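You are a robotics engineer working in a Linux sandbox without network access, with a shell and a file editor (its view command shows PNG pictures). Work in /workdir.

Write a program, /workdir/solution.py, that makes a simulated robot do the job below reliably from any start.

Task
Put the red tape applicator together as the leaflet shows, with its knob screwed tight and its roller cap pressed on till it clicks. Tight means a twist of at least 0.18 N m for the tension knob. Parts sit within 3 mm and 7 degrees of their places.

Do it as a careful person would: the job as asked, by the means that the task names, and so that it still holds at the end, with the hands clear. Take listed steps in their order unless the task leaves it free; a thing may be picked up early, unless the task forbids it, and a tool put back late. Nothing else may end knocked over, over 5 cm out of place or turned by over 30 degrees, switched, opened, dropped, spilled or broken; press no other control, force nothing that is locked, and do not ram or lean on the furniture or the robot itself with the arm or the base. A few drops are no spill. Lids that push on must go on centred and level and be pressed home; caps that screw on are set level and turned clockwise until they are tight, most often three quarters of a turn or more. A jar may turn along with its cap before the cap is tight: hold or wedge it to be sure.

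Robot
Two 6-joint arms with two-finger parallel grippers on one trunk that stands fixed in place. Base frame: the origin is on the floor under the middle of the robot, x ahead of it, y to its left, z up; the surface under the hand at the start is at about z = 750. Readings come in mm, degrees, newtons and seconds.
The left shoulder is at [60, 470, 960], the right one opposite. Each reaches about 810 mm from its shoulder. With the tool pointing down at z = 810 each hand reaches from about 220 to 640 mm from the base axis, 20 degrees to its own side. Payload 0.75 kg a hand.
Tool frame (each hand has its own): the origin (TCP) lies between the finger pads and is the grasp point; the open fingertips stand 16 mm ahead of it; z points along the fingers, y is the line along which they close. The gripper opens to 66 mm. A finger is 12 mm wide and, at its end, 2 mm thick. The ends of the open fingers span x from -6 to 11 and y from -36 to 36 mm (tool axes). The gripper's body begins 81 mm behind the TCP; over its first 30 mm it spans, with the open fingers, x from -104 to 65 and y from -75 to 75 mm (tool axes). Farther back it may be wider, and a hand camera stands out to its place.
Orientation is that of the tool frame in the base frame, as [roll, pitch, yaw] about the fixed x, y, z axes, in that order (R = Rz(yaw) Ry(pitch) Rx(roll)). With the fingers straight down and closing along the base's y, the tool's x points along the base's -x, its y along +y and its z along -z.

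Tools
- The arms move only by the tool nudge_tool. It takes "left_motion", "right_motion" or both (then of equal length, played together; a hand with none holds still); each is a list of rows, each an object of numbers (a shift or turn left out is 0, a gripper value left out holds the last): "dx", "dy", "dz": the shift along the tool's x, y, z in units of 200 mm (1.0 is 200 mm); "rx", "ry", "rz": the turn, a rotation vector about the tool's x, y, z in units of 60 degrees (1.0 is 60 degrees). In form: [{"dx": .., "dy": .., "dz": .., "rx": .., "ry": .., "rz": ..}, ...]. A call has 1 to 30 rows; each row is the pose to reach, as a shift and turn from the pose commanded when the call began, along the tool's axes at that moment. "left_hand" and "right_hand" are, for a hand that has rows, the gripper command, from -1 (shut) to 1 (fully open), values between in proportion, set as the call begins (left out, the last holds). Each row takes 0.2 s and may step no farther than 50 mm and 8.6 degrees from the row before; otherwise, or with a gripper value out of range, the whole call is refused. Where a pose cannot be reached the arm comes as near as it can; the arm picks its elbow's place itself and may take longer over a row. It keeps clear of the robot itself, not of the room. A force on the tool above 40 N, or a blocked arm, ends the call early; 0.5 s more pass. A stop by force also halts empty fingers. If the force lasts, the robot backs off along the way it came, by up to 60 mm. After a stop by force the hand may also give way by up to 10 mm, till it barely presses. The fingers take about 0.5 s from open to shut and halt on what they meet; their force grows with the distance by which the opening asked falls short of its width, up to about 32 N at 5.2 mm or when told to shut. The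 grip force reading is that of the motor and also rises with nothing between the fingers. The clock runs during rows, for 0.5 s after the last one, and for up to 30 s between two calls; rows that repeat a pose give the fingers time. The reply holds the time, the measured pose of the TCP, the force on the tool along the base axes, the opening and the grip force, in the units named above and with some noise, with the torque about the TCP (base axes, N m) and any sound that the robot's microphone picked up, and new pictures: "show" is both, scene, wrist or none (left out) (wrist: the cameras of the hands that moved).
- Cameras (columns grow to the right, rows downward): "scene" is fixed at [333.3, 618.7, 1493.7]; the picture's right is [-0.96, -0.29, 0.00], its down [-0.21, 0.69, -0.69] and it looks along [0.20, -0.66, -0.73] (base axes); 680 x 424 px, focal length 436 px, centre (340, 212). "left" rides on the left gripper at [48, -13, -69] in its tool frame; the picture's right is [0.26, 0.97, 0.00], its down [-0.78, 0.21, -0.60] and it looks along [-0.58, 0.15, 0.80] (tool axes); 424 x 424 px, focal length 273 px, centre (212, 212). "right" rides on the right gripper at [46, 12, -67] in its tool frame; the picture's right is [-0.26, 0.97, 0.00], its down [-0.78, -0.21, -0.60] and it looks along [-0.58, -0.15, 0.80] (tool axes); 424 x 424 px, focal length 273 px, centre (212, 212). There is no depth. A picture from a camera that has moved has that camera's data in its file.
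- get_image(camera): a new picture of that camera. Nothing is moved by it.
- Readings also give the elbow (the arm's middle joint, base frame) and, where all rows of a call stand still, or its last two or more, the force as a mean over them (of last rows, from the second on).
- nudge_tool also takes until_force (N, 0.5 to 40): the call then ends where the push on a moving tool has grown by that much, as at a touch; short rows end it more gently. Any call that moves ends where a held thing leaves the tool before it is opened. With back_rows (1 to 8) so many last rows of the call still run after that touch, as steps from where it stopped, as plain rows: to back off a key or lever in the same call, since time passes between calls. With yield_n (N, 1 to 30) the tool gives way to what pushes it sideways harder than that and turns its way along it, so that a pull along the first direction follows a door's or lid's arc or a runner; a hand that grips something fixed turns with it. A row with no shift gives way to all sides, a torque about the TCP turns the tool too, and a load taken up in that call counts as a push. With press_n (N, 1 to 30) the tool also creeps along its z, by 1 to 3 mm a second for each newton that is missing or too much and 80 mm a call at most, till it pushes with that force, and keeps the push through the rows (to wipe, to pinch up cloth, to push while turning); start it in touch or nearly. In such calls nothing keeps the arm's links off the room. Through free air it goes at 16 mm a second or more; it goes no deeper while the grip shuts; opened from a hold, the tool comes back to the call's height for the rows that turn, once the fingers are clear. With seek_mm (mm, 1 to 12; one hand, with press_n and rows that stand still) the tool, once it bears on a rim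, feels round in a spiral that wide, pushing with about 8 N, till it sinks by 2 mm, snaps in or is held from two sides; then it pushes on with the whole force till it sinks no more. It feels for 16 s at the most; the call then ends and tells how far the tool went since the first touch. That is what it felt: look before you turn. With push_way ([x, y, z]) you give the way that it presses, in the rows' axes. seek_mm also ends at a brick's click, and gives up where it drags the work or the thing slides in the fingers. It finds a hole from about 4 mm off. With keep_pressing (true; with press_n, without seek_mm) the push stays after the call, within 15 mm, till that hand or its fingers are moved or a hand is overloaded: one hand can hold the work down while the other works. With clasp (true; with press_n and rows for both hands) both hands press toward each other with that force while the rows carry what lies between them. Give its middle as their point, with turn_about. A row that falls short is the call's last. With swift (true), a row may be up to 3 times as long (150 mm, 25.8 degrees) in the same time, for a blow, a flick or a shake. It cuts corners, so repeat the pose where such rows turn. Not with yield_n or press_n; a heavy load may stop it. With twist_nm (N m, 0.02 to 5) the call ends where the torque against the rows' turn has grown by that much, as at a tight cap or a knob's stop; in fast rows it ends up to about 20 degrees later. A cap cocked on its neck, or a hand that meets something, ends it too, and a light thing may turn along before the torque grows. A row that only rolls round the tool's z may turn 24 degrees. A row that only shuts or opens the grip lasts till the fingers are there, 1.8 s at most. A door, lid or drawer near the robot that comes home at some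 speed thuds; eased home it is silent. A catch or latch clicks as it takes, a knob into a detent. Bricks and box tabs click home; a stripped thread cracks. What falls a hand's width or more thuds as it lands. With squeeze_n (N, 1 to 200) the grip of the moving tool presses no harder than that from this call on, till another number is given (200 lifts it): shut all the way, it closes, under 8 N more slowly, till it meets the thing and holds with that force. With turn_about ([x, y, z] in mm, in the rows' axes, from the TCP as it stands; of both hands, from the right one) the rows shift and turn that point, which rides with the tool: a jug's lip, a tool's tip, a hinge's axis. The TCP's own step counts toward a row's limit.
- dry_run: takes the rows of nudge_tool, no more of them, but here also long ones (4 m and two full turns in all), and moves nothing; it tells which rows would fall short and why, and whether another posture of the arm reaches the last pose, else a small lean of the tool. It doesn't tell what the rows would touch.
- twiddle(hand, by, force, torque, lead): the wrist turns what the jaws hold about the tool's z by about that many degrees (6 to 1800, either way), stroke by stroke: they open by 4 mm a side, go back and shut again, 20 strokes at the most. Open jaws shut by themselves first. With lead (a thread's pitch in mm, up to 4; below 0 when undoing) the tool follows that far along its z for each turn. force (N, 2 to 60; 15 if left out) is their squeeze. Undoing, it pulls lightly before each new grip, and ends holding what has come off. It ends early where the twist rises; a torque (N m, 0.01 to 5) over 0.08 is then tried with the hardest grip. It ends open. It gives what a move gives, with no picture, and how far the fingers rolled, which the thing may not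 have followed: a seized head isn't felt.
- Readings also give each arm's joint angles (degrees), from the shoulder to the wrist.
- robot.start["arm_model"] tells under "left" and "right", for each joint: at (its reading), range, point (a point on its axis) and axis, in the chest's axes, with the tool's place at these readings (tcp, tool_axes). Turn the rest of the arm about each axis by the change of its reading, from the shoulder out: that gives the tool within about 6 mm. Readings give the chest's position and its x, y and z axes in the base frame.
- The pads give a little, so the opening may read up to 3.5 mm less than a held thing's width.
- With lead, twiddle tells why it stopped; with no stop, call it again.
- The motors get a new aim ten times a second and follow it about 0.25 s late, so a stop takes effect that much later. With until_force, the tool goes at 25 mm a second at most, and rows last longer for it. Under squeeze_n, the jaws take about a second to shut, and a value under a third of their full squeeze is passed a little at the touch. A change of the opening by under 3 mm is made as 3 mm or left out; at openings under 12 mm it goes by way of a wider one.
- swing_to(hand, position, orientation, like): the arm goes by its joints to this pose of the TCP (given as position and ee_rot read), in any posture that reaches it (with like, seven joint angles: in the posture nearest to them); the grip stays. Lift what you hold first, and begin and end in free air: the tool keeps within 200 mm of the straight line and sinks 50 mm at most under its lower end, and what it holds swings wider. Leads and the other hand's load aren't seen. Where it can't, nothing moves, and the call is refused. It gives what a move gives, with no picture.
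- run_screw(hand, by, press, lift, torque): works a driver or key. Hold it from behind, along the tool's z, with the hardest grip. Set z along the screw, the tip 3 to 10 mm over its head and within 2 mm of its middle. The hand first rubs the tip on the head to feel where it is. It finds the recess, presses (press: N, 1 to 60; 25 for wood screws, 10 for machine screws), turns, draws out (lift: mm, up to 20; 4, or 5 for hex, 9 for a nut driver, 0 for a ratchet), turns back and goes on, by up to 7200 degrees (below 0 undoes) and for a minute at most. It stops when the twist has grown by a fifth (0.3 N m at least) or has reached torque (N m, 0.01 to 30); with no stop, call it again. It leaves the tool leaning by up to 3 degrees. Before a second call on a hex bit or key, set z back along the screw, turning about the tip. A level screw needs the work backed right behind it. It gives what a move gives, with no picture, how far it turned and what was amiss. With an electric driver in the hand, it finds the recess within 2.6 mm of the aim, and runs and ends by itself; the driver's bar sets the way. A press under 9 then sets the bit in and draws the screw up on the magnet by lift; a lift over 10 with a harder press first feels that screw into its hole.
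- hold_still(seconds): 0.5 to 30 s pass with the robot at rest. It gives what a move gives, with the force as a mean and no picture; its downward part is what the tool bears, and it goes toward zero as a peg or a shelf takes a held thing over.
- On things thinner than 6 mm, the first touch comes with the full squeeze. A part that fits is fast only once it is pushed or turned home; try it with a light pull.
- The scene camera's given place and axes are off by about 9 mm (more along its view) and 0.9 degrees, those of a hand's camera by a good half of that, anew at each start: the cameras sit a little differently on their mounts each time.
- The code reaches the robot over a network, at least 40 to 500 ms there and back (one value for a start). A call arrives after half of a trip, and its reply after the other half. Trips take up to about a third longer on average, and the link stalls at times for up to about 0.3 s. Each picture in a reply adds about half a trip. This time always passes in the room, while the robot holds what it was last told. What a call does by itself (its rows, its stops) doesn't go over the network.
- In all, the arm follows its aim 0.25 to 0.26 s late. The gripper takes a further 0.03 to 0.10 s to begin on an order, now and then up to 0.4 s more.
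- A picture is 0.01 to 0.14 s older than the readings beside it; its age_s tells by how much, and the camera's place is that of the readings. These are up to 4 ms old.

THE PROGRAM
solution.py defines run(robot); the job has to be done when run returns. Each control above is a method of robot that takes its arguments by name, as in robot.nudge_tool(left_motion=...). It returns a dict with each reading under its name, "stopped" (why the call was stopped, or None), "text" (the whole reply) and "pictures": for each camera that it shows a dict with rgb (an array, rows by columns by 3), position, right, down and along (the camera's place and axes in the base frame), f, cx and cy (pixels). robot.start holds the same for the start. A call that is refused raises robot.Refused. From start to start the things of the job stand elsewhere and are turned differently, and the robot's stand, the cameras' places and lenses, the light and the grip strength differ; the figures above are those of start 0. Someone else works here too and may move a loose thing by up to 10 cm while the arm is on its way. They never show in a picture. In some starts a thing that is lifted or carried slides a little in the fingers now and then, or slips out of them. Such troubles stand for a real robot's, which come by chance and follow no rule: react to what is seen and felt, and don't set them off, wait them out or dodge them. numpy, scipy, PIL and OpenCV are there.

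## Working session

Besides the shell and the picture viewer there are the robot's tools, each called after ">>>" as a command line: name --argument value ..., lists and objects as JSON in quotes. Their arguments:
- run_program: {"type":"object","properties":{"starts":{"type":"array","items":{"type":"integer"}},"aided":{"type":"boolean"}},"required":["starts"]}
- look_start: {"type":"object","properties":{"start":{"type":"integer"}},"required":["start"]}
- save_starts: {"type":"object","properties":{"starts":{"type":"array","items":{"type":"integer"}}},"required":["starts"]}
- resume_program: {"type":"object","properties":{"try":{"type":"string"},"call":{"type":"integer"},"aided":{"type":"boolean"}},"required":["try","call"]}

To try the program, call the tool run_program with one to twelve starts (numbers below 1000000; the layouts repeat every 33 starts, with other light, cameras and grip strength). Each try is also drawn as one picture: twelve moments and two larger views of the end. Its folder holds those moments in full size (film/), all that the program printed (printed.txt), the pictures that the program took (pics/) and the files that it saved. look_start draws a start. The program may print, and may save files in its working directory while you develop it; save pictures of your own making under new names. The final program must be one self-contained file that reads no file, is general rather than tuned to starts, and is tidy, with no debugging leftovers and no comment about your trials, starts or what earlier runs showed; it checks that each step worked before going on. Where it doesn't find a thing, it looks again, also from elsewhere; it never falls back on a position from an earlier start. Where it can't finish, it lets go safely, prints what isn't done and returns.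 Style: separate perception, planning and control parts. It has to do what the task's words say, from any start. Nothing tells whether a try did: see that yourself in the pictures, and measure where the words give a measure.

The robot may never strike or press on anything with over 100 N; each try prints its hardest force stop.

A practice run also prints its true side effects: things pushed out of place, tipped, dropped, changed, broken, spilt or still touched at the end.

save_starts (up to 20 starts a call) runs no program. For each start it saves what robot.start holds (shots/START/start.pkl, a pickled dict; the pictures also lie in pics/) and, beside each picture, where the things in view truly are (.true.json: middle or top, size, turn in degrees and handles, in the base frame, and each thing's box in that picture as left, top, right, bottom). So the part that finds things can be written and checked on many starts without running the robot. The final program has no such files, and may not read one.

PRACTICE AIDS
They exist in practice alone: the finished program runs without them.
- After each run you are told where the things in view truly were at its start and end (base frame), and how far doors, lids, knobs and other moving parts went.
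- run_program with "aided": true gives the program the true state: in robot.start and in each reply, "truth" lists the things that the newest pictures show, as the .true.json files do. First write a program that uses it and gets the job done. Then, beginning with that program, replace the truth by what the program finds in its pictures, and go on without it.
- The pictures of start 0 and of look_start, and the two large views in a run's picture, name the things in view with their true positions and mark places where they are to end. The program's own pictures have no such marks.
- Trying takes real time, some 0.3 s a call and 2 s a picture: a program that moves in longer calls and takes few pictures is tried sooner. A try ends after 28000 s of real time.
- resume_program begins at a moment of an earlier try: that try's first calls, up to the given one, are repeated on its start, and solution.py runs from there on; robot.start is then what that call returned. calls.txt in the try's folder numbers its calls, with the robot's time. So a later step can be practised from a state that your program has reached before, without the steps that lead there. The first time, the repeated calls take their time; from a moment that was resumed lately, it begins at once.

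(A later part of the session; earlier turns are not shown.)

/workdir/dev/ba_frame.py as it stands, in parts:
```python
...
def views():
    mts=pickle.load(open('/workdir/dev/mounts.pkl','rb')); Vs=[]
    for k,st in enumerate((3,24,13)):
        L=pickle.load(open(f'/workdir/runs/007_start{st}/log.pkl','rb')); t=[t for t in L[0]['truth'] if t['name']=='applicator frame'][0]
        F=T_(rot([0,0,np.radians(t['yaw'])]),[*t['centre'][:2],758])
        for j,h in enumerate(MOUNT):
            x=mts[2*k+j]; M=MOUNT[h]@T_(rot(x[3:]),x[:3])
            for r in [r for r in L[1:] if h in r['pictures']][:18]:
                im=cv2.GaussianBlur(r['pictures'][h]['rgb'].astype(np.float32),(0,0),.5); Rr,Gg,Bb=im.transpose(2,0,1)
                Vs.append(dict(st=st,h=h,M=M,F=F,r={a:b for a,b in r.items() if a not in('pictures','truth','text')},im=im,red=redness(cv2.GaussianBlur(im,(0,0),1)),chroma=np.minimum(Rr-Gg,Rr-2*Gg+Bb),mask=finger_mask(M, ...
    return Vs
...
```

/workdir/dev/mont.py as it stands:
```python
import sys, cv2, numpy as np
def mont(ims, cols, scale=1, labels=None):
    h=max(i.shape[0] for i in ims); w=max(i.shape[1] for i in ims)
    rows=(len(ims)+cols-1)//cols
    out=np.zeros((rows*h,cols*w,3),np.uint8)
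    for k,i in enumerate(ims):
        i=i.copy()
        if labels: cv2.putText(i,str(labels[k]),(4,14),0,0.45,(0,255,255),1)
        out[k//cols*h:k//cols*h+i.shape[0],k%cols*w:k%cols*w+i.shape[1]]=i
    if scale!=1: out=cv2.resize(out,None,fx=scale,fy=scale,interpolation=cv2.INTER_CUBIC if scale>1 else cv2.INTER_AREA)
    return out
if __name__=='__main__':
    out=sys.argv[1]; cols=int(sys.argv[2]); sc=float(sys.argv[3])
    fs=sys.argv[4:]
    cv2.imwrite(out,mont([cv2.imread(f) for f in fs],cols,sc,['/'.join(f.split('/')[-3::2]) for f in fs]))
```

```bash
mkdir -p /workdir/src; cd /workdir/src; cat > a_geometry.py <<'E'
"""Puts the hand tape applicator together as its leaflet shows.

Lengths are in mm, angles in radians unless a name says otherwise, poses are 4 x 4 matrices in the base frame.
The parts of this file: geometry, models of the things and the robot, perception, planning, control, the job.
"""
from itertools import product

import cv2
import numpy as np
from scipy.spatial.transform import Rotation

DEG = np.pi / 180
BOARD_Z = 758.0
BOARD_SIZE = (330.0, 800.0)
SIDES = {'left': 1, 'right': -1}


class Trouble(Exception):
    """A step did not work out."""


# ---------------------------------------------------------------- geometry

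def rot(vector):
    return cv2.Rodrigues(np.array(vector, float))[0]


def pose(position=(0, 0, 0), turn=(0, 0, 0)):
    out = np.eye(4)
    out[:3, :3], out[:3, 3] = rot(turn), position
    return out


def flat(x, y, yaw=0.0, z=BOARD_Z):
    return pose((x, y, z), (0, 0, yaw))


def up(height):
    return pose((0, 0, height))


def twist(six):
    return pose(six[:3], six[3:])


def untwist(matrix):
    return np.r_[matrix[:3, 3], Rotation.from_matrix(matrix[:3, :3]).as_rotvec()]


def inv(matrix):
    out = np.eye(4)
    out[:3, :3] = matrix[:3, :3].T
    out[:3, 3] = -out[:3, :3] @ matrix[:3, 3]
    return out


def apply(matrix, points):
    return np.asarray(points, float) @ matrix[:3, :3].T + matrix[:3, 3]


def adjoint(matrix):
    """Carries twists out of the frame that the matrix places."""
    turn = matrix[:3, :3]
    return np.block([[turn, np.cross(matrix[:3, 3], turn.T).T], [np.zeros((3, 3)), turn]])


def yaw_of(matrix):
    return np.arctan2(matrix[1, 0], matrix[0, 0])


def lean_of(matrix):
    return np.arccos(min(1.0, abs(matrix[2, 2])))


def wrap(angle, period=2 * np.pi):
    return (angle + period / 2) % period - period / 2


def norm(vectors):
    return np.linalg.norm(vectors, axis=-1)


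def spread(mm, degrees):
    """Standard deviations of a pose; each argument is one number or one per axis."""
    return np.r_[np.broadcast_to(mm, 3), np.broadcast_to(degrees, 3) * DEG]


def pointing(position, heading, tilt=0.0, roll=0.0):
    """Tool pose with the fingers down, tilted toward the heading, which is also the way its camera looks."""
    return pose(position, (0, 0, heading)) @ pose(turn=(roll, 0, 0)) @ pose(turn=(0, np.pi - tilt, 0))


def between(start, end, share):
    step = untwist(inv(start) @ end)
    return start @ twist(step * share)


def polygon(radius, sides=10, centre=(0, 0)):
    angles = np.arange(sides) * 2 * np.pi / sides
    return radius * np.c_[np.cos(angles), np.sin(angles)] + centre


def rectangle(x0, x1, y0, y1):
    return np.array([(x0, y0), (x1, y0), (x1, y1), (x0, y1)], float)


def at_height(outline, z):
    return np.c_[outline, np.full(len(outline), float(z))]


def loop(points):
    return [(points[i - 1], points[i]) for i in range(len(points))]


class Prism:
    """An upright solid over a convex, counter-clockwise outline."""

    def __init__(self, outline, bottom, top):
        self.outline, self.bottom, self.top = outline, bottom, top
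        self.corners = np.r_[at_height(outline, bottom), at_height(outline, top)]
        along = np.roll(outline, -1, 0) - outline
        outward = np.c_[along[:, 1], -along[:, 0]] / norm(along)[:, None]
        self.normals = np.r_[at_height(outward, 0), [(0, 0, 1), (0, 0, -1)]]
        self.offsets = np.r_[(outward * outline).sum(1), top, -bottom]

    def edges(self):
        low, high = np.split(self.corners, 2)
        return loop(low) + loop(high) + list(zip(low, high))

    def hides(self, eye, points, shrink=0.15):
        room = self.offsets - shrink - self.normals @ eye
        rate = (points - eye) @ self.normals.T
        rate[np.abs(rate) < 1e-9] = 1e-9
        when = room / rate
        return np.where(rate < 0, when, 0).max(1) < np.where(rate > 0, when, 1).min(1).clip(max=1)

    def distance(self, points):
        """A lower bound that is exact in front of each face; negative inside."""
        return (points @ self.normals.T - self.offsets).max(-1)
E
cat > c_arm.py <<'E'


# ---------------------------------------------------------------- model of the robot

MOUNTS = {'left': pose((47.9, -12.6, -69.7), np.array([-31.18, -24.0, 72.42]) * DEG),
          'right': pose((47.9, 12.6, -69.5), np.array([-25.69, -33.39, 100.8]) * DEG)}
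FULL_OPENING = 66.0
TIP = np.array([4.0, 0.0, 16.0])


def finger_corners(opening, depth):
    """Corners of the cross-section of the finger on the tool's +y side, this far behind its end."""
    inner, outer = opening / 2 + 0.1 * depth, opening / 2 + 2.12 + 0.429 * depth
    return np.array([(x, y, TIP[2] - depth) for x in (8.86 + 0.204 * depth, -0.89 - 0.361 * depth)
                     for y in (inner - 0.045, outer)])


class Arm:
    """Kinematics of one arm: as its motors read, and as it truly stands once calibrated."""
    JOINTS = [0, 1, 3, 4, 5, 6]
    HAND_LENGTH = 200.0
    # Expected errors of the joints' zeros, the shoulder's place and the tool's place.
    ERROR_SPREAD = np.r_[np.array([1, 0.7, 0.7, 2.5, 1.5, 2.5]) * DEG, spread(3, 0.4), spread(0.8, 0.3)]

    def __init__(self, start, side):
        model, chest = start['arm_model'][side], np.array(start['chest position'])
        self.side = side
        self.rest = np.radians(model['at'])[self.JOINTS]
        self.limits = np.radians(model['range'])[self.JOINTS]
        self.points = np.array(model['point'])[self.JOINTS] + chest
        self.axes = np.array(model['axis'])[self.JOINTS]
        self.axes /= norm(self.axes)[:, None]
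        self.tool = pose(model['tcp'] + chest, Rotation.from_matrix(np.transpose(model['tool_axes'])).as_rotvec())
        self.shoulder = self.points[1]
        self.errors = np.zeros(18)
        self.mount = MOUNTS[side]

    def chain(self, joints):
        """The tool's pose as read, and each joint's twist in the base frame."""
        place, axes, points = np.eye(4), [], []
        for axis, point, angle in zip(self.axes, self.points, joints - self.rest):
            axes.append(place[:3, :3] @ axis)
            points.append(apply(place, point))
            step = pose(turn=axis * angle)
            step[:3, 3] = point - step[:3, :3] @ point
            place = place @ step
        return place @ self.tool, np.c_[np.cross(points, axes), axes].T

    def jacobian(self, joints):
        """Shift and turn of the tool along the base axes for each joint."""
        place, twists = self.chain(joints)
        return adjoint(pose(-place[:3, 3])) @ twists

    def unchain(self, goal, joints):
        """Joints near the given ones that read as this pose, or None."""
        weight = spread(1, 200 / DEG)
        for _ in range(30):
            place, twists = self.chain(joints)
            miss = untwist(goal @ inv(place))
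            miss[:3] = goal[:3, 3] - place[:3, 3]
            if norm(miss * weight) < 0.01:
                return joints
            rate = weight[:, None] * (adjoint(pose(-place[:3, 3])) @ twists)
            step = np.linalg.solve(rate.T @ rate + 4 * np.eye(6), rate.T @ (miss * weight))
            joints = joints + step / max(1, np.abs(step).max() / 0.4)
        return None

    def read(self, reply):
        """The joints, taken from the tool's pose, which is read more finely than they are."""
        joints = np.radians(reply[self.side + '_joint angles'])[self.JOINTS]
        turn = Rotation.from_euler('xyz', reply[self.side + '_ee_rot'], degrees=True).as_rotvec()
        finer = self.unchain(pose(reply[self.side + '_position'], turn), joints)
        return joints if finer is None else finer

    def base_error(self):
        return pose(self.shoulder) @ twist(self.errors[6:12]) @ pose(-self.shoulder)

    def place(self, joints):
        return self.base_error() @ self.chain(joints + self.errors[:6])[0] @ twist(self.errors[12:])

    def error_twists(self, joints):
        """How each of the calibrated errors moves the hand."""
        place, twists = self.chain(joints + self.errors[:6])
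        return np.c_[twists, adjoint(pose(self.shoulder)), adjoint(place)]

    def stretch(self, goal):
        """Distance from the shoulder to the wrist."""
        return norm(goal[..., :3, 3] - self.HAND_LENGTH * goal[..., :3, 2] - self.shoulder)

    def solve(self, goal, near=None):
        """Joints that truly bring the tool to the goal, or None."""
        seed = near
        if near is None:
            x, y, _ = goal[:3, 3] - self.HAND_LENGTH * goal[:3, 2] - self.shoulder
            seed = np.array([-np.arctan2(y, x) * np.sign(-self.axes[0, 2]), 25 * DEG, 85 * DEG, 0, 70 * DEG, 0])
            seed[5] = untwist(inv(self.chain(seed)[0]) @ goal)[5] * np.sign(self.axes[5] @ self.tool[:3, 2])
        joints = self.unchain(inv(self.base_error()) @ goal @ inv(twist(self.errors[12:])), seed + self.errors[:6])
        if joints is None:
            return None
        joints = joints - self.errors[:6]
        if near is None:
            joints[5] = wrap(joints[5])
        margin = (8 if near is None else 1) * DEG
        inside = (joints > self.limits[:, 0] + margin) & (joints < self.limits[:, 1] - margin)
        return joints if inside.all() else None
E
cat > b_things.py <<'E'


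# ---------------------------------------------------------------- models of the things

class Shape:
    """A thing as upright prisms, with its origin under its middle, and further edges that show on it."""

    def __init__(self, solids, edges, tint=None, rods=()):
        self.solids, self.edges, self.tint, self.rods = solids, np.array(edges, float), tint, rods
        self.bodies = solids + [Prism(polygon(radius - 0.1, 12, centre), 0, top - 1) for centre, radius, top in rods]
        self.corners = np.vstack([solid.corners for solid in self.bodies])
        self.height = self.corners[:, 2].max()
        self.radius = norm(self.corners[:, :2]).max()

    def edges_from(self, eye):
        """The edges, with the outlines of the round rods as seen from here."""
        sides = []
        for centre, radius, top in self.rods:
            x, y = eye[:2] - centre
            across = radius * np.array([-y, x]) / np.hypot(x, y)
            sides += [((*(centre + way * across), 20), (*(centre + way * across), top - 2)) for way in (-1, 1)]
        return np.r_[self.edges, np.reshape(sides, (-1, 2, 3))]


SPINDLE, SPINDLE_TOP = np.array([-25.13, -11.37]), 83.0
PIN, PIN_TOP = np.array([58.03, 10.6]), 65.8
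SOCKET, SOCKET_TOP = np.array([71.0, 41.7]), 19.7
NOTCH, NOTCH_FLOOR = np.array([-21.12, 50.0]), 55.67
PLATE_TOP = 2.85


def frame_shape():
    plate = np.array([(85, 51.25), (-85, 51.25), (-79.09, 0.74), (-57.02, -41.3), (-25.17, -51.25), (4.84, -39.28),
                      (72.65, 0.54), (85.3, 34.65)])
    socket = Prism(rectangle(57.15, 84.75, 36.28, 47.06), PLATE_TOP, SOCKET_TOP)
    wall = [(-80.8, PLATE_TOP), (-80.8, 61.67), (-57.53, 61.67), (-57.53, NOTCH_FLOOR), (15.29, NOTCH_FLOOR),
            (15.29, 61.67), (42.47, 61.67), (42.47, PLATE_TOP)]
    inner, outer = (np.array([(x, y, z) for x, z in wall]) for y in (48.74, 51.25))
    edges = (loop(at_height(plate, PLATE_TOP)) + loop(at_height(plate, 0)) + socket.edges()[4:]
             + loop(at_height(rectangle(60.5, 81.5, 39.78, 43.67), SOCKET_TOP))
             + loop(inner)[1:] + loop(outer)[1:] + list(zip(inner, outer))[1:-1]
             + loop(at_height(polygon(3.15, 12, SPINDLE), SPINDLE_TOP))
             + loop(at_height(polygon(2.12, 12, PIN), PIN_TOP)))
    solids = [Prism(plate, 0, PLATE_TOP), socket] + [
        Prism(rectangle(x0, x1, 48.74, 51.25), 0, top)
        for x0, x1, top in ((-80.8, 42.47, NOTCH_FLOOR), (-80.8, -57.53, 61.67), (15.29, 42.47, 61.67))]
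    return Shape(solids, edges, (1, -1.5, 0.5), ((SPINDLE, 3.83, SPINDLE_TOP), (PIN, 2.87, PIN_TOP)))


SHAPES = {'frame': frame_shape()}
E
cat > d_perception.py <<'E'


# ---------------------------------------------------------------- perception

def sample(image, pixels):
    where = (pixels - 0.5).astype(np.float32)
    return cv2.remap(image, where[..., 0], where[..., 1], cv2.INTER_LINEAR, borderMode=cv2.BORDER_REPLICATE)


def find_edges(image, pixels, normals, reach, polarity=None):
    """Offset along each normal to the best step in the image, and that step's size."""
    offsets = np.arange(-reach - 1.5, reach + 1.51, 0.5)
    lines = pixels[:, None] + offsets[:, None] * normals[:, None]
    profile = sum(sample(image, lines + k * (normals[:, None, ::-1] * (-1, 1))) for k in (-1, 0, 1)) / 3
    steps, offsets = profile[:, 3:] - profile[:, :-3], (offsets[3:] + offsets[:-3]) / 2
    steps = norm(steps) if polarity is None else steps * polarity[:, None]
    before, here, after = steps[:, :-2], steps[:, 1:-1], steps[:, 2:]
    score = np.where((here >= before) & (here > after), here * np.exp(-0.5 * (offsets[1:-1] / reach) ** 2), 0)
    best = np.arange(len(pixels)), score.argmax(1)
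    bend = np.minimum(before[best] - 2 * here[best] + after[best], -1e-9)
    fine = np.clip(0.5 * (before[best] - after[best]) / bend, -1, 1) * 0.5
    return offsets[1:-1][best[1]] + fine, np.where(score[best] > 0, here[best], 0)


class Picture:
    """A hand camera's picture; the camera's place follows the arm's calibration."""

    def __init__(self, arm, reply):
        data = reply['pictures'][arm.side]
        self.arm, self.joints, self.opening = arm, arm.read(reply), reply[arm.side + '_gripper_width']
        self.raw, self.focal, self.centre = data['rgb'], data['f'], np.array([data['cx'], data['cy']])
        self.size = np.array(self.raw.shape[1::-1])
        self.held = None

    def smooth(self, blur=0.5):
        return cv2.GaussianBlur(self.raw.astype(np.float32), (0, 0), blur)

    def tool(self):
        return self.arm.place(self.joints)

    def camera(self):
        return self.tool() @ self.arm.mount

    def project(self, points):
        """Pixels of points given in the camera's axes."""
        return points[..., :2] / np.maximum(points[..., 2:], 1) * self.focal + self.centre

    def rays(self, pixels):
        return np.c_[(pixels - self.centre) / self.focal, np.ones(len(pixels))]

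    def on_plane(self, pixel, z):
        camera = self.camera()
        ray = camera[:3, :3] @ self.rays(np.array([pixel]))[0]
        return camera[:3, 3] + ray * (z - camera[2, 3]) / min(ray[2], -0.05)

    def silhouette(self, clouds, grow=0):
        """Mask of the convex hulls of these point sets, given in the camera's axes."""
        mask = np.zeros(self.raw.shape[:2], np.uint8)
        for cloud in clouds:
            hull = cv2.convexHull(((self.project(cloud) - 0.5).clip(-3000, 3000) * 8).round().astype(np.int32))
            cv2.fillConvexPoly(mask, hull, 1, shift=3)
        return cv2.dilate(mask, np.ones((2 * grow + 1,) * 2, np.uint8)) > 0

    def covered(self, with_held=True):
        """Where the hand itself, or what it holds, is in the way."""
        finger = np.r_[finger_corners(self.opening, 0), finger_corners(self.opening, 50),
                       finger_corners(self.opening, 78)[2:]]
        clouds = [finger, finger * (1, -1, 1)]
        if with_held and self.held:
            clouds += [apply(self.held[1], solid.corners) for solid in SHAPES[self.held[0]].bodies]
        return self.silhouette([apply(inv(self.arm.mount), cloud) for cloud in clouds], 4)

    def shows(self, pixels, covered):
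        inside = ((pixels > 4) & (pixels < self.size - 4)).all(-1)
        column, row = np.moveaxis(np.where(inside[..., None], pixels, 0).astype(int), -1, 0)
        return inside & ~covered[row, column]

    def edge_rates(self, points, normals):
        """How far edge points move along their normals for a twist in the camera's axes."""
        rate = np.c_[normals, -(normals * points[:, :2]).sum(1) / points[:, 2]] * self.focal / points[:, 2:]
        return np.c_[rate, np.cross(points, rate)]


def fit_mount(picture):
    """Finds how the camera sits on the hand from the outlines of the open fingers."""
    lines = []
    for way in (1, -1):
        near, far = (finger_corners(picture.opening, depth) * (1, way, 1) for depth in (0, 1))
        for start, step, lengths, outward in ((near[1], far[1] - near[1], np.linspace(2, 26, 25), -way),
                                              (near[2], far[2] - near[2], np.linspace(2, 45, 30), way),
                                              (near[0], near[2] - near[0], np.linspace(0.15, 0.85, 12), way)):
            lines += [(start + step * length, start + step * (length + 0.01 * outward)) for length in lengths]

    def outline(mount):
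        points = apply(inv(mount), lines)
        pixels = picture.project(points)
        along = pixels[:, 1] - pixels[:, 0]
        return points[:, 0], pixels[:, 0], along[:, ::-1] * (-1, 1) / norm(along)[:, None]

    nominal = MOUNTS[picture.arm.side]
    points, _, normals = outline(nominal)
    shifts = np.array(list(product(range(-10, 11), range(-10, 11), range(-16, 17, 2))), float)
    pixels, light = picture.project(points - shifts[:, None]), np.log(picture.smooth(1.5).max(2) + 12)
    contrast = (sample(light, pixels + 4 * normals) - sample(light, pixels - 4 * normals)).clip(-0.3, 0.5)
    error = np.r_[shifts[contrast.sum(1).argmax()], 0, 0, 0]
    grey, prior = picture.smooth(0.6).mean(2), np.diag(spread((3, 3, 6), 0.3) ** -2)
    for reach in (6, 4, 4, 3, 3, 2, 2, 2, 2):
        points, pixels, normals = outline(nominal @ twist(error))
        image, least = (np.log(grey + 12), 0.15) if reach > 3 else (grey, 6)
        offset, step = find_edges(image, pixels, normals, reach, np.ones(len(pixels)))
        weight = 3 * (step > least) * (pixels < picture.size - 3).all(1) / (1 + (4 * offset / reach) ** 2)
        rate = -picture.edge_rates(points, normals)
        error += np.linalg.solve(rate.T * weight @ rate + prior, rate.T @ (weight * offset) - prior @ error)
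    return nominal @ twist(error), np.mean((step > least) & (np.abs(offset) < 0.6))


def likeness(picture, name):
    """For each pixel, from 0 to 1, how much its colour is that of the named thing."""
    red, green, blue = picture.smooth(0.8).transpose(2, 0, 1)
    return ((np.minimum(red - green, red - 2 * green + blue) / (red + 15) - 0.02) / 0.2).clip(0, 1)


class Fit:
    """A thing's pose in a picture, found by laying its model's edges on those that show.

    place: the pose; information: its inverse covariance in the thing's axes, from the picture alone;
    count: the edge points in view; support: the share of them that lie on an edge of the picture.
    """

    def __init__(self, picture, name, guess, sigma, others=(), coarse=(12, 8, 6, 4, 3), in_hand=False):
        self.picture, self.name, self.shape, self.place, self.others = picture, name, SHAPES[name], guess, others
        self.camera, self.covered = picture.camera(), picture.covered(not in_hand)
        self.count, self.support, self.information = 0, 0.0, np.zeros((6, 6))
        self.colour, self.likeness = picture.smooth(), likeness(picture, name) if coarse else None
        prior = np.diag(sigma ** -2.0)
        for reach in tuple(coarse) + (2.5, 2, 1.5, 1.5, 1.2):
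            points, pixels, normals, polarity = self.visible_edges()
            if len(points) < 8:
                self.count, self.support = 0, 0.0
                return
            offset, found = self.measure(pixels, normals, polarity, reach)
            rate = picture.edge_rates(points, normals) @ adjoint(inv(self.camera) @ self.place)
            weight = found / (1 + (4 * offset / reach) ** 2) / (0.4 * reach) ** 2
            self.information = rate.T * weight @ rate
            pull = prior @ untwist(inv(self.place) @ guess)
            self.place = self.place @ twist(np.linalg.solve(self.information + prior, rate.T @ (weight * offset) + pull))
        self.count = int((polarity != 0).sum())
        self.support = float(np.mean((found & (np.abs(offset) < 0.7))[polarity != 0])) if self.count else 0.0

    def visible_edges(self):
        """Edge points in the camera's axes, their pixels and normals, and on which side an outline has the thing."""
        seen = inv(self.camera) @ self.place
        eye, project = inv(seen)[:3, 3], self.picture.project
        edges = self.shape.edges_from(eye)
        ends = project(apply(seen, edges))
        counts = np.clip(norm(ends[:, 1] - ends[:, 0]) / 3, 1, 100).round().astype(int)
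        index = np.repeat(np.arange(len(edges)), counts)
        share = (np.arange(len(index)) - (np.cumsum(counts) - counts)[index] + 0.5) / counts[index]
        own = edges[index, 0] + share[:, None] * (edges[index, 1] - edges[index, 0])
        points = apply(seen, own)
        keep = self.picture.shows(project(points), self.covered) & (points[:, 2] > 20)
        for solid in self.shape.bodies:
            keep &= ~solid.hides(eye, own)
        for name, place in self.others:
            change = inv(place) @ self.place
            for solid in SHAPES[name].bodies:
                keep &= ~solid.hides(apply(change, eye), apply(change, own), -1.0)
        points, along = points[keep], (ends[:, 1] - ends[:, 0])[index[keep]]
        pixels, normals = project(points), along[:, ::-1] * (-1, 1) / (norm(along)[:, None] + 1e-9)
        beside = [apply(inv(seen), self.picture.rays(pixels + way * 0.7 * normals) * 2000) for way in (1, -1)]
        hits = [np.any([solid.hides(eye, far, 0) for solid in self.shape.solids], 0) for far in beside]
        return points, pixels, normals, hits[0] * 1.0 - hits[1]

    def measure(self, pixels, normals, polarity, reach):
        if reach > 2.5:
            offset, step = find_edges(self.likeness, pixels, normals, reach, polarity)
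            return offset, step > 0.1
        offset, step = find_edges(self.colour, pixels, normals, reach)
        if self.shape.tint:
            tinted = find_edges(self.colour @ np.float32(self.shape.tint), pixels, normals, reach, polarity)
            offset, step = np.where(polarity != 0, tinted, (offset, step))
        return offset, step > 5


def match_outline(picture, name, like, covered, place, reach):
    """Slides the thing's silhouette over its colour's likeness; gives the best score and the pose for it."""
    shape = SHAPES[name]
    seen = inv(picture.camera()) @ place
    middle = picture.project(apply(seen, (0, 0, shape.height / 3)))
    inside = picture.silhouette([apply(seen @ pose(), solid.corners) for solid in shape.solids])
    return middle, inside


def search(picture, name, yaws):
    """Places where the named thing may stand in this picture, as (score, pose), best first."""
    shape, camera, covered = SHAPES[name], picture.camera(), picture.covered()
    like = np.where(covered, 0, likeness(picture, name)).astype(np.float32)
    _, _, stats, centres = cv2.connectedComponentsWithStats((cv2.blur(like, (3, 3)) > 0.5).astype(np.uint8))
    height = np.mean([(solid.top + solid.bottom) / 2 for solid in shape.solids]) * 0.7
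    pad, out = 220, []
    gain = np.pad(np.where(covered, 0, 2 * like - 1).astype(np.float32), pad)
    for blob in np.argsort(-stats[1:, 4])[:6] + 1:
        middle = picture.on_plane(centres[blob], BOARD_Z + height)
        for yaw in yaws:
            place = flat(*middle[:2], yaw)
            clouds = [picture.project(apply(inv(camera) @ place, solid.corners)) for solid in shape.solids]
            low, high = np.floor(np.vstack(clouds).min(0)).astype(int), np.ceil(np.vstack(clouds).max(0)).astype(int)
            reach = int((high - low).max() * 0.3) + 2
            if (low - reach < -pad).any() or (high + reach > picture.size + pad).any():
                continue
            stamp = np.zeros((high - low)[::-1], np.float32)
            for cloud in clouds:
                cv2.fillConvexPoly(stamp, cv2.convexHull(((cloud - 0.5 - low) * 8).astype(np.int32)), 1.0, shift=3)
            if stats[blob, 4] < 0.2 * stamp.sum():
                continue
            (x0, y0), (x1, y1) = low - reach + pad, high + reach + pad
            window = gain[y0:y1, x0:x1]
            _, best, _, shift = cv2.minMaxLoc(cv2.matchTemplate(window, stamp, cv2.TM_CCORR))
            moved = picture.on_plane(centres[blob] + shift - reach, BOARD_Z + height)
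            out.append((best / max(stamp.sum(), window.clip(0).sum()), flat(*moved[:2], yaw)))
    return sorted(out, key=lambda found: -found[0])


class Calibration:
    """Finds both arms' errors from sightings of the frame, which lies flat on the board."""
    NOISE = np.diag(spread(0.25, 0.08) ** 2)

    def __init__(self, arms):
        self.arms, self.sightings, self.stands, self.cost = list(arms), [], [], 0.0

    def add(self, fit, moved=False):
        """Takes a sighting in, as of the frame where it last stood or, failing that, of it in a new place."""
        seen = inv(fit.camera) @ fit.place
        carry = adjoint(seen)
        scatter = carry @ np.linalg.inv(fit.information + 1e-6 * np.eye(6)) @ carry.T + self.NOISE
        whiten = np.linalg.cholesky(np.linalg.inv(scatter)).T
        errors, stands = [arm.errors for arm in self.arms], self.stands
        for anew in (False, True)[moved or not stands:]:
            self.stands = stands + [flat(*fit.place[:2, 3], yaw_of(fit.place))] * anew
            self.sightings.append((fit.picture.arm, fit.picture.joints, seen, whiten, len(self.stands) - 1))
            cost = self.solve()
            if cost < self.cost + 45:
                self.cost = cost
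                return True
            self.sightings.pop()
            self.stands = stands
            for arm, error in zip(self.arms, errors):
                arm.errors = error
        return False

    def solve(self):
        size = 36 + 3 * len(self.stands)
        prior = np.r_[Arm.ERROR_SPREAD, Arm.ERROR_SPREAD, np.full(size - 36, 1e3)] ** -2
        for _ in range(8):
            state = np.r_[self.arms[0].errors, self.arms[1].errors, np.zeros(size - 36)]
            normal, pull, cost = np.diag(prior), -prior * state, prior @ state ** 2
            for arm, joints, seen, whiten, stand in self.sightings:
                back, first = inv(arm.place(joints) @ arm.mount), 18 * self.arms.index(arm)
                miss = whiten @ untwist(seen @ inv(back @ self.stands[stand]))
                twists = np.c_[-arm.error_twists(joints), adjoint(self.stands[stand])[:, (0, 1, 5)]]
                rate, index = whiten @ adjoint(back) @ twists, np.r_[first:first + 18, 36 + 3 * stand + np.arange(3)]
                normal[np.ix_(index, index)] += rate.T @ rate
                pull[index] += rate.T @ miss
                cost += miss @ miss
            step = np.linalg.solve(normal, pull)
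            for arm, change in zip(self.arms, (step[:18], step[18:36])):
                arm.errors = arm.errors + change
            self.stands = [place @ flat(*change, z=0) for place, change in zip(self.stands, step[36:].reshape(-1, 3))]
            if step @ pull < 0.05:
                break
        self.covariance = np.linalg.inv(normal)
        return cost
E
cat > f_control.py <<'E'


# ---------------------------------------------------------------- control

class Hand:
    """Moves one hand to true poses, leading each soft joint by its sag and its friction."""

    def __init__(self, robot, side):
        self.robot, self.side, self.arm = robot, side, Arm(robot.start, side)
        self.note(robot.start)
        self.way = np.zeros(6)
        self.aim = self.joints + self.lead(self.joints, self.way)
        self.held = None

    def note(self, reply):
        self.reply, self.joints = reply, self.arm.read(reply)
        self.place, self.opening = self.arm.place(self.joints), reply[self.side + '_gripper_width']

    def lead(self, joints, way):
        """By how much the command has to be ahead of joints that move this way."""
        load = np.clip(np.sin(joints[1]), -0.3, 0.8)
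        sag = np.array([0, -0.72 - 0.9 * load, -0.52, 0, 0, 0])
        return (sag + way * np.array([0.24, 0.48 + 0.45 * load, 0.38, 0.15, 0.08, 0.18])) * DEG

    def send(self, aims, **options):
        back = inv(self.arm.chain(self.aim)[0])
        rows = [untwist(back @ self.arm.chain(aim)[0]) / spread(200, 60) for aim in aims]
        motion = [dict(zip(('dx', 'dy', 'dz', 'rx', 'ry', 'rz'), map(float, row))) for row in rows]
        self.note(self.robot.nudge_tool(**{self.side + '_motion': motion}, **options))
        self.aim = aims[-1]

    def follow(self, path, **options):
        """Runs along a path of joints; afterwards the idea of the command is put right by where they rest."""
        aims, last = [], self.joints
        for joints in path:
            self.way = np.clip(self.way + (joints - last) / (0.1 * DEG), -1, 1)
            aims.append(joints + self.lead(joints, self.way))
            last = joints
        for first in range(0, len(aims), 30):
            self.send(aims[first:first + 30], **options)
            if self.reply['stopped']:
                break
        self.aim = np.clip(self.aim, *(self.joints + self.lead(self.joints, way) for way in (-1.5, 1.5)))

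    def swing(self, goal, speed=30):
        """Goes by the joints to a pose, through free air."""
        end, start = self.arm.solve(goal), self.joints
        if end is None:
            raise Trouble('a pose is out of reach')
        places = [self.arm.place(start + (end - start) * share) for share in np.linspace(0, 1, 9)]
        steps = np.array([untwist(inv(a) @ b) for a, b in zip(places, places[1:])])
        rows = int(8 * 1.57 * max(norm(steps[:, :3]).max() / speed, norm(steps[:, 3:]).max() / (7 * DEG))) + 2
        shares = np.sin(np.linspace(0, np.pi / 2, rows + 1)[1:]) ** 2
        self.follow([start + (end - start) * share for share in shares] + [end])

    def slide(self, goal, speed=10, **options):
        """Goes straight to a pose, easing in."""
        start, joints, path = self.arm.place(self.joints), self.joints, []
        step = untwist(inv(start) @ goal)
        rows = int(1.57 * max(norm(step[:3]) / speed, norm(step[3:]) / (4 * DEG))) + 1
        for share in np.sin(np.linspace(0, np.pi / 2, rows + 1)[1:]) ** 2:
            joints = self.arm.solve(between(start, goal, share), joints)
            if joints is None:
                raise Trouble('a pose is out of reach')
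            path.append(joints)
        self.follow(path, **options)

    def grip(self, opening, rows=2, **options):
        self.send([self.aim] * rows, **{self.side + '_hand': float(np.clip(2 * opening / FULL_OPENING - 1, -1, 1))},
                  **options)

    def look(self):
        self.note(self.robot.get_image(camera=self.side))
        picture = Picture(self.arm, self.reply)
        picture.held = self.held
        return picture
E
cat > /workdir/build.sh <<'E'
cd /workdir; cat src/[a-h]_*.py > dev/main.py
E
cat > /workdir/dev/t1.py <<'E'
import sys,pickle,time; sys.path.insert(0,'/workdir/dev')
from main import *
np.set_printoptions(precision=2,suppress=True,linewidth=170)
for st in (3,24,13):
    L=pickle.load(open(f'/workdir/runs/007_start{st}/log.pkl','rb'))
    arms={h:Arm(L[0],h) for h in SIDES}; cal=Calibration(arms.values())
    for h,a in arms.items():
        a.mount,q=fit_mount(Picture(a,L[0])); print(h,untwist(inv(MOUNTS[h])@a.mount)/spread(1,1),q)
        G=pointing((400,200*SIDES[h],850),.5,.2); print(np.degrees(a.solve(G)))
    for h,a in arms.items():
        o=[]
        for r in [r for r in L[1:] if h in r['pictures']][:18]:
            t=time.time(); p=Picture(a,r); c=search(p,'frame',np.arange(36)*10*DEG)
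            if not c: o.append('none'); continue
            f=Fit(p,'frame',c[0][1],spread(30,10)); c0=cal.cost; ok=cal.add(f) if f.support>.6 else None
            o.append('%.2f/%d/%.2f/%s/%.0f'%(c[0][0],f.count,f.support,str(ok)[0],cal.cost-c0))
        print(' '.join(o),time.time()-t)
    for a in arms.values(): print(a.errors/np.r_[[DEG]*6,spread(1,1),spread(1,1)])
    print([(s[:2,3],round(yaw_of(s)/DEG,1)) for s in cal.stands],[(t['centre'],t['yaw']) for t in L[0]['truth'] if 'frame' in t['name']])
E
cd /workdir; sh build.sh; OMP_NUM_THREADS=1 python dev/t1.py
```

```text
left [-0.1  -2.35  8.54 -0.13  0.32  0.11] 0.9701492537313433
[ 43.44  22.85 101.07 -13.58  53.3   79.92]
right [-0.25 -3.3  -0.09 -0.3   0.25 -0.02] 0.8805970149253731
[ 39.43  19.   107.5   -3.16  42.32  12.86]
0.75/250/0.99/T/1 0.75/202/0.79/T/2 0.71/208/0.14/N/0 0.86/216/0.95/T/2 0.70/251/0.98/T/1 0.84/208/0.90/T/1 0.67/201/0.71/T/3 0.60/352/0.98/T/26 0.64/274/0.79/T/14 0.82/285/0.98/T/4 0.94/215/0.99/T/3 0.86/251/0.84/T/2 0.89/189/0.93/T/4 0.86/184/0.82/T/2 0.84/269/0.95/T/2 0.86/226/0.77/T/2 0.95/262/0.99/T/1 0.85/217/0.78/T/6 0.3466379642486572
0.71/198/0.08/N/0 0.87/265/0.75/T/2 0.87/249/0.92/T/1 0.90/248/0.71/T/2 0.83/189/0.77/T/4 0.92/230/0.99/T/9 0.89/212/0.73/T/3 0.72/197/0.83/T/2 0.84/228/0.71/T/1 0.85/225/0.98/T/2 0.90/226/0.73/T/3 0.87/183/0.69/T/3 0.88/156/0.99/T/7 0.88/260/0.93/T/1 0.59/209/0.95/T/4 0.83/220/1.00/T/2 0.95/200/0.99/T/4 0.82/226/0.67/T/3 0.3481607437133789
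[ 0.48 -0.31  0.07 -1.03 -1.41  1.4  -0.59  0.89 -0.36  0.08  0.17 -0.08 -0.29  0.03 -0.63  0.09 -0.01 -0.02]
[-0.59  0.17  0.46  1.76 -0.68 -1.47  0.59 -0.89  0.17  0.15 -0.4  -0.09 -0.28  0.16 -0.43  0.02 -0.23 -0.02]
[(array([398.62,  24.95]), np.float64(-90.2))] [([396.0, 24.0, 799.0], -90.0)]
left [-1.71  0.46 -7.61 -0.22  0.11  0.01] 1.0
[ 43.46  22.87 101.08 -13.59  53.28  79.95]
right [-4.16 -1.93 -3.39  0.42  0.53  0.37] 0.9477611940298507
[ 39.43  19.01 107.52  -3.16  42.3   12.85]
0.55/171/0.88/T/2 0.72/0/0.00/N/0 0.41/201/0.10/N/0 0.48/203/0.31/N/0 0.67/220/0.97/T/2 0.50/206/0.07/N/0 0.24/171/0.95/T/6 0.44/238/0.98/T/3 0.92/214/0.97/T/6 0.44/212/0.15/N/0 0.67/0/0.00/N/0 0.51/0/0.00/N/0 0.72/0/0.00/N/0 0.82/242/0.96/T/5 0.38/192/0.07/N/0 0.38/210/0.08/N/0 0.70/275/0.87/T/20 0.74/204/0.90/T/8 0.20904850959777832
0.81/202/0.98/T/2 0.45/216/0.11/N/0 0.72/244/0.08/N/0 0.54/0/0.00/N/0 0.72/155/0.21/N/0 0.68/218/0.82/T/3 0.40/197/0.07/N/0 0.63/195/0.07/N/0 0.61/226/0.29/N/0 0.66/208/0.10/N/0 0.63/109/0.01/N/0 0.55/150/0.97/T/3 0.69/267/0.98/T/6 0.90/203/0.89/T/4 0.70/187/0.17/N/0 0.70/44/0.34/N/0 0.72/202/0.97/T/3 0.87/210/0.97/T/1 0.18189501762390137
[ 0.95  0.4  -0.44 -3.05 -0.51 -3.25 -0.76 -1.41  1.06  0.13 -0.08 -0.15 -0.23  0.28 -0.12  0.06 -0.16  0.05]
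[-0.43 -0.31 -0.08  0.45  0.79 -1.22  0.76  1.41 -0.34 -0.02  0.35 -0.07 -0.21 -0.16 -0.77 -0.34 -0.06 -0.02]
[(array([383.25, -21.33]), np.float64(-1.3))] [([383.0, -21.0, 799.0], -1.0)]
left [ 0.7   5.38  0.62  0.06  0.18 -0.5 ] 0.9925373134328358
[ 43.45  22.89 101.05 -13.58  53.29  79.93]
right [ 1.22 -1.17 -6.16  0.09 -0.14  0.14] 0.9402985074626866
[ 39.42  19.01 107.5   -3.14  42.31  12.84]
0.43/0/0.00/N/0 0.43/223/0.06/N/0 0.25/149/0.15/N/0 0.61/52/0.52/N/0 0.54/239/0.99/T/1 0.88/230/0.97/T/3 0.43/176/0.14/N/0 0.88/239/0.98/T/1 0.83/236/0.95/T/1 0.49/170/0.95/T/4 0.52/196/0.15/N/0 0.41/160/0.04/N/0 0.79/0/0.00/N/0 0.67/228/0.10/N/0 0.40/168/0.07/N/0 0.61/51/0.49/N/0 0.90/287/0.99/T/2 0.97/209/0.98/T/1 0.1760997772216797
0.62/0/0.00/N/0 0.57/191/0.92/T/6 0.67/287/0.13/N/0 0.70/205/0.07/N/0 0.61/185/0.89/T/2 0.67/181/0.17/N/0 0.84/172/0.91/T/3 0.66/61/0.56/N/0 0.51/322/0.32/N/0 0.65/287/0.92/T/2 0.66/147/0.91/T/8 0.86/237/0.87/T/7 0.76/177/0.88/T/4 0.44/154/0.13/N/0 0.68/170/0.12/N/0 0.57/201/0.05/N/0 0.71/196/0.06/N/0 0.72/241/0.93/T/12 0.23577880859375
[ 0.54  0.14  0.01 -2.71  0.48 -0.07  0.27 -2.63  0.64  0.25 -0.06 -0.09 -0.55  0.27 -0.41  0.19  0.19  0.  ]
[ 1.02  0.12 -0.35 -3.64  0.24 -0.57 -0.27  2.63 -0.27 -0.33  0.01  0.16  0.05  0.16 -1.28 -0.09 -0.13 -0.01]
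[(array([406.24, -65.67]), np.float64(-1.4))] [([407.0, -66.0, 799.0], -2.0)]
```

```bash
cd /workdir; cat > dev/t2.py <<'E'
import sys,pickle,time; sys.path.insert(0,'/workdir/dev')
from main import *
from mont import mont
ims=[]
for st,idx in ((24,(1,2,5,9)),(13,(0,1,6,12))):
    L=pickle.load(open(f'/workdir/runs/007_start{st}/log.pkl','rb')); a=Arm(L[0],'left')
    R=[r for r in L[1:] if 'left' in r['pictures']]
    for i in idx:
        p=Picture(a,R[i]); ims.append(np.clip(p.raw[...,::-1]*1.3,0,255).astype(np.uint8))
    for i in idx:
        p=Picture(a,R[i]); ims.append(cv2.cvtColor((likeness(p,'frame')*255).astype(np.uint8),cv2.COLOR_GRAY2BGR))
cv2.imwrite('v/a.png',mont(ims,4,.75))
E
python dev/t2.py
```

```text
(no output)
```

View /workdir/v/a.png

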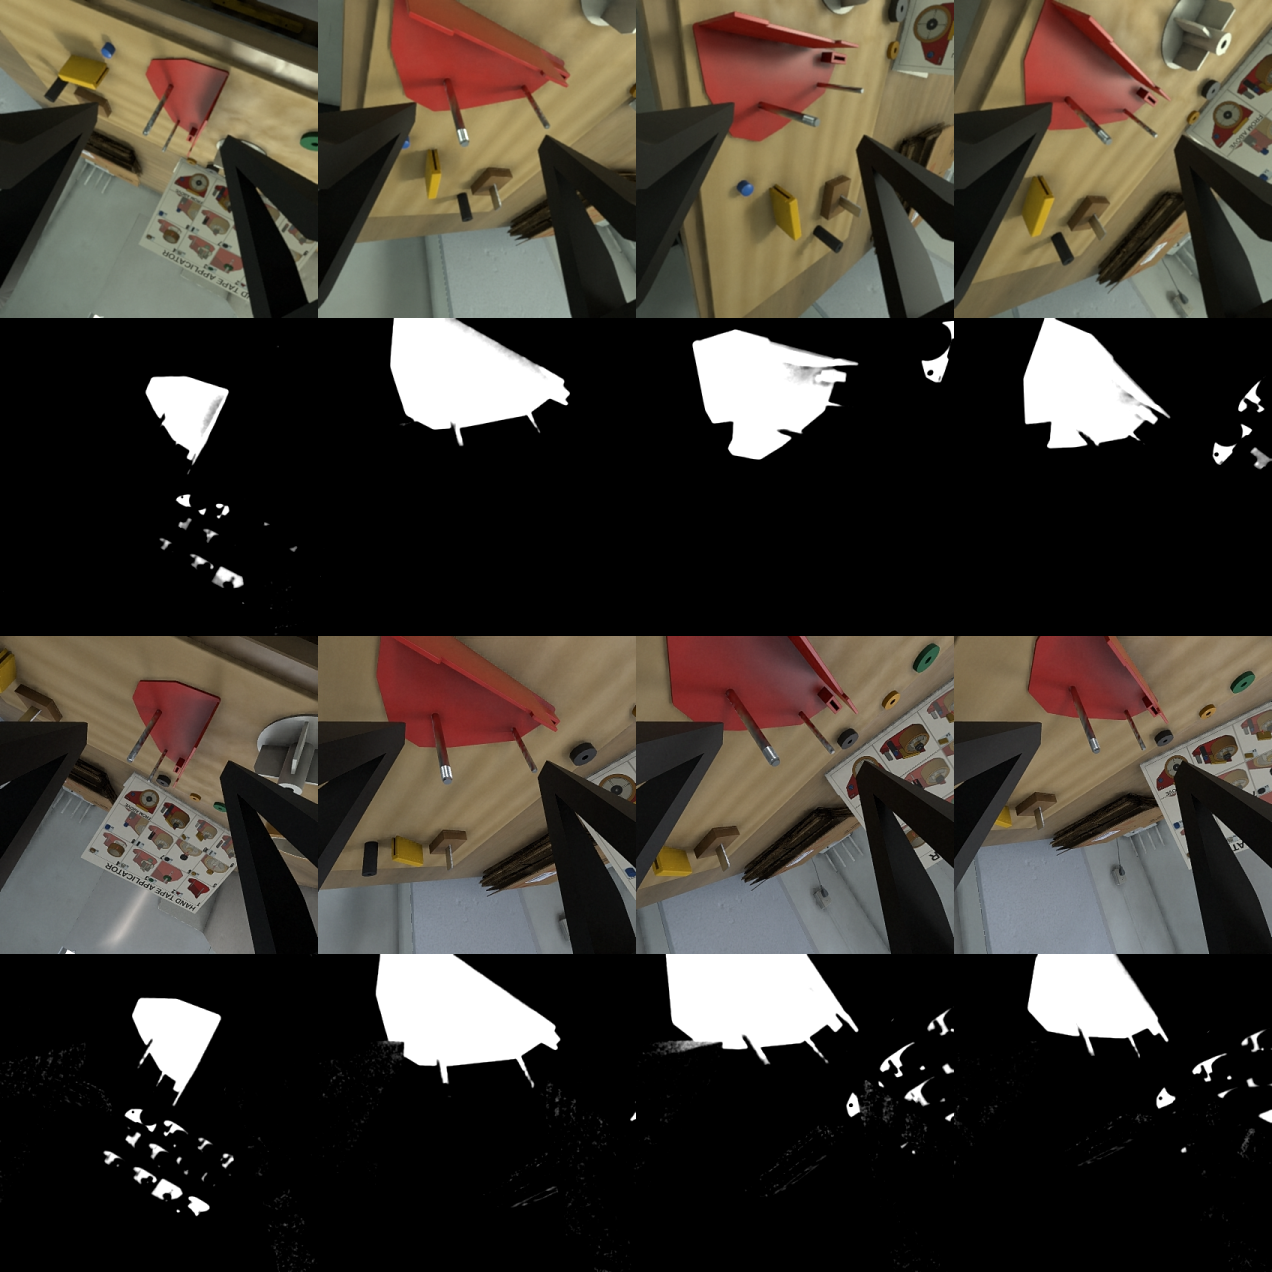

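```bash
cd /workdir; python - <<'E'
s=open('src/d_perception.py').read()
a=s.index('def match_outline'); b=s.index('class Calibration')
s=s[:a]+'''def search(picture, name, yaws, allowed):
    """Places where the named thing's silhouette covers a patch of its colour, as (overlap, pose), best first."""
    shape, back, covered = SHAPES[name], inv(picture.camera()), picture.covered()
    like = np.where(covered, 0, likeness(picture, name)).astype(np.float32)
    _, _, stats, centres = cv2.connectedComponentsWithStats((cv2.blur(like, (3, 3)) > 0.5).astype(np.uint8))
    z, pad, found = BOARD_Z + 0.7 * np.mean([solid.corners[:, 2] for solid in shape.solids[:1]]), 300, []
    like, clear = np.pad(like, pad), np.pad((~covered).astype(np.float32), pad)
    for blob in np.argsort(-stats[1:, 4])[:8] + 1:
        middle = picture.on_plane(centres[blob], z)
        for yaw in yaws if allowed(middle) else ():
            clouds = [picture.project(apply(back @ flat(*middle[:2], yaw), solid.corners)) for solid in shape.solids]
            low, high = np.floor(np.vstack(clouds).min(0)).astype(int), np.ceil(np.vstack(clouds).max(0)).astype(int)
            reach = int((high - low).max() * 0.3) + 2
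            (x0, y0), (x1, y1) = low - reach + pad, high + reach + pad
            if min(x0, y0) < 0 or max(x1, y1) > len(like):
                continue
            stamp = np.zeros((high - low)[::-1], np.float32)
            for cloud in clouds:
                cv2.fillConvexPoly(stamp, cv2.convexHull(((cloud - 0.5 - low) * 8).astype(np.int32)), 1.0, shift=3)
            if stats[blob, 4] < 0.2 * stamp.sum():
                continue
            common, showing = (cv2.matchTemplate(image[y0:y1, x0:x1], stamp, cv2.TM_CCORR) for image in (like, clear))
            union = 0.8 * showing + 0.2 * stamp.sum() + like[y0:y1, x0:x1].sum() - common
            _, overlap, _, shift = cv2.minMaxLoc(common / union)
            found.append((overlap, flat(*picture.on_plane(centres[blob] + shift - reach, z)[:2], yaw)))
    return sorted(found, key=lambda entry: -entry[0])


def in_work_area(point):
    return 150 < point[0] < 740 and abs(point[1]) < 600


def find_frame(picture, others=()):
    """The frame's fit, wherever in this picture it is, or None."""
    fits, tried = [], []
    for overlap, place in search(picture, 'frame', np.arange(0, 360, 10) * DEG, in_work_area):
        if overlap > 0.25 and len(fits) < 4 and all(abs(wrap(yaw_of(place) - yaw)) > 25 * DEG for yaw in tried):
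            tried.append(yaw_of(place))
            fits.append(Fit(picture, 'frame', place, spread(30, 10), others, (20, 15, 12, 9, 6, 4, 3)))
            if fits[-1].count > 80 and fits[-1].support > 0.6:
                return fits[-1]
    return None


'''+s[b:]
open('src/d_perception.py','w').write(s)
s=open('dev/t1.py').read()
s=s.replace("c=search(p,'frame',np.arange(36)*10*DEG)","f=find_frame(p)").replace("if not c:","if not f:").replace("f=Fit(p,'frame',c[0][1],spread(30,10)); ","").replace("'%.2f/%d/%.2f/%s/%.0f'%(c[0][0],","'%d/%.2f/%s/%.0f'%(").replace("; print(h,untwist(inv(MOUNTS[h])@a.mount)/spread(1,1),q)","").replace("; print(np.degrees(a.solve(G)))","")
open('dev/t1.py','w').write(s)
E
sh build.sh; OMP_NUM_THREADS=1 python dev/t1.py
```

```text
250/0.99/T/1 202/0.79/T/2 303/0.93/T/2 216/0.95/T/4 251/0.98/T/2 208/0.91/T/1 201/0.72/T/5 351/0.98/T/33 274/0.81/T/14 285/0.98/T/2 215/0.99/T/4 251/0.86/T/2 189/0.93/T/4 184/0.81/T/2 269/0.95/T/2 226/0.76/T/2 262/0.99/T/1 217/0.78/T/6 0.4194297790527344
197/0.92/T/1 265/0.75/T/1 249/0.92/T/2 250/0.70/T/2 190/0.78/T/4 230/0.99/T/6 212/0.73/T/2 197/0.83/T/1 228/0.72/T/1 225/0.98/T/1 226/0.73/T/2 183/0.69/T/3 156/0.99/T/7 260/0.93/T/1 209/0.95/T/4 220/1.00/T/2 200/0.99/T/4 226/0.66/T/3 0.28888845443725586
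[ 0.47 -0.3   0.06 -1.03 -1.4   1.38 -0.59  0.87 -0.65  0.04  0.18 -0.08 -0.26  0.04 -0.69  0.09 -0.02 -0.02]
[-0.6   0.15  0.47  1.76 -0.69 -1.48  0.59 -0.87  0.29  0.13 -0.39 -0.1  -0.31  0.2  -0.32  0.03 -0.24 -0.02]
[(array([398.68,  24.95]), np.float64(-90.2))] [([396.0, 24.0, 799.0], -90.0)]
170/0.88/T/2 159/0.67/T/3 212/0.90/T/11 151/0.96/T/1 220/0.97/T/2 none 171/0.95/T/15 238/0.97/T/1 214/0.97/T/7 187/0.93/T/3 153/0.82/T/4 none 183/0.81/T/9 242/0.96/T/3 none 180/0.67/F/0 275/0.87/T/36 204/0.90/T/13 0.28359389305114746
202/0.98/T/2 199/0.89/T/2 267/0.78/T/1 168/0.95/T/4 150/0.99/T/2 218/0.82/T/4 207/0.89/T/3 none 189/0.96/T/2 280/0.75/T/3 197/0.72/T/2 150/0.97/T/3 267/0.98/T/4 203/0.88/T/5 199/0.99/T/4 178/0.98/T/1 202/0.97/T/2 210/0.97/T/0 0.2168562412261963
[ 1.05  0.55 -0.67 -3.09 -0.36 -2.98 -0.78 -0.91  0.12  0.11 -0.08 -0.17 -0.2   0.1  -1.06  0.12 -0.16  0.04]
[-0.36 -0.4   0.02  0.43  0.75 -1.28  0.78  0.91  0.02 -0.04  0.41 -0.06 -0.23 -0.09 -0.59 -0.3  -0.07 -0.02]
[(array([382.43, -21.58]), np.float64(-1.1))] [([383.0, -21.0, 799.0], -1.0)]
167/0.80/T/1 200/0.98/T/2 169/0.84/T/6 148/0.78/T/2 239/0.99/T/2 230/0.97/T/3 none 239/0.98/T/1 236/0.95/T/1 170/0.94/T/6 172/0.88/T/1 174/0.90/T/2 197/0.93/T/5 227/0.92/T/5 181/0.99/T/2 159/0.95/T/1 287/0.99/T/2 209/0.98/T/1 0.2219538688659668
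none 191/0.92/T/6 205/0.97/T/1 224/0.88/T/3 185/0.88/T/11 171/0.95/T/11 172/0.92/T/6 139/0.89/T/2 393/0.99/T/14 287/0.92/T/2 147/0.92/T/7 237/0.87/T/7 177/0.88/T/4 none 214/0.89/T/5 none 174/0.97/T/7 241/0.94/T/9 0.34307241439819336
[ 0.6   0.29  0.04 -2.7   0.47  0.04  0.28 -2.06  0.2   0.11 -0.18 -0.1  -0.44  0.01 -0.65  0.15  0.18 -0.  ]
[ 1.11  0.28 -0.38 -3.63  0.21 -0.46 -0.28  2.06  0.18 -0.29 -0.07  0.18  0.05  0.08 -1.26 -0.16 -0.13 -0.01]
[(array([405.66, -65.61]), np.float64(-1.4))] [([407.0, -66.0, 799.0], -2.0)]
```

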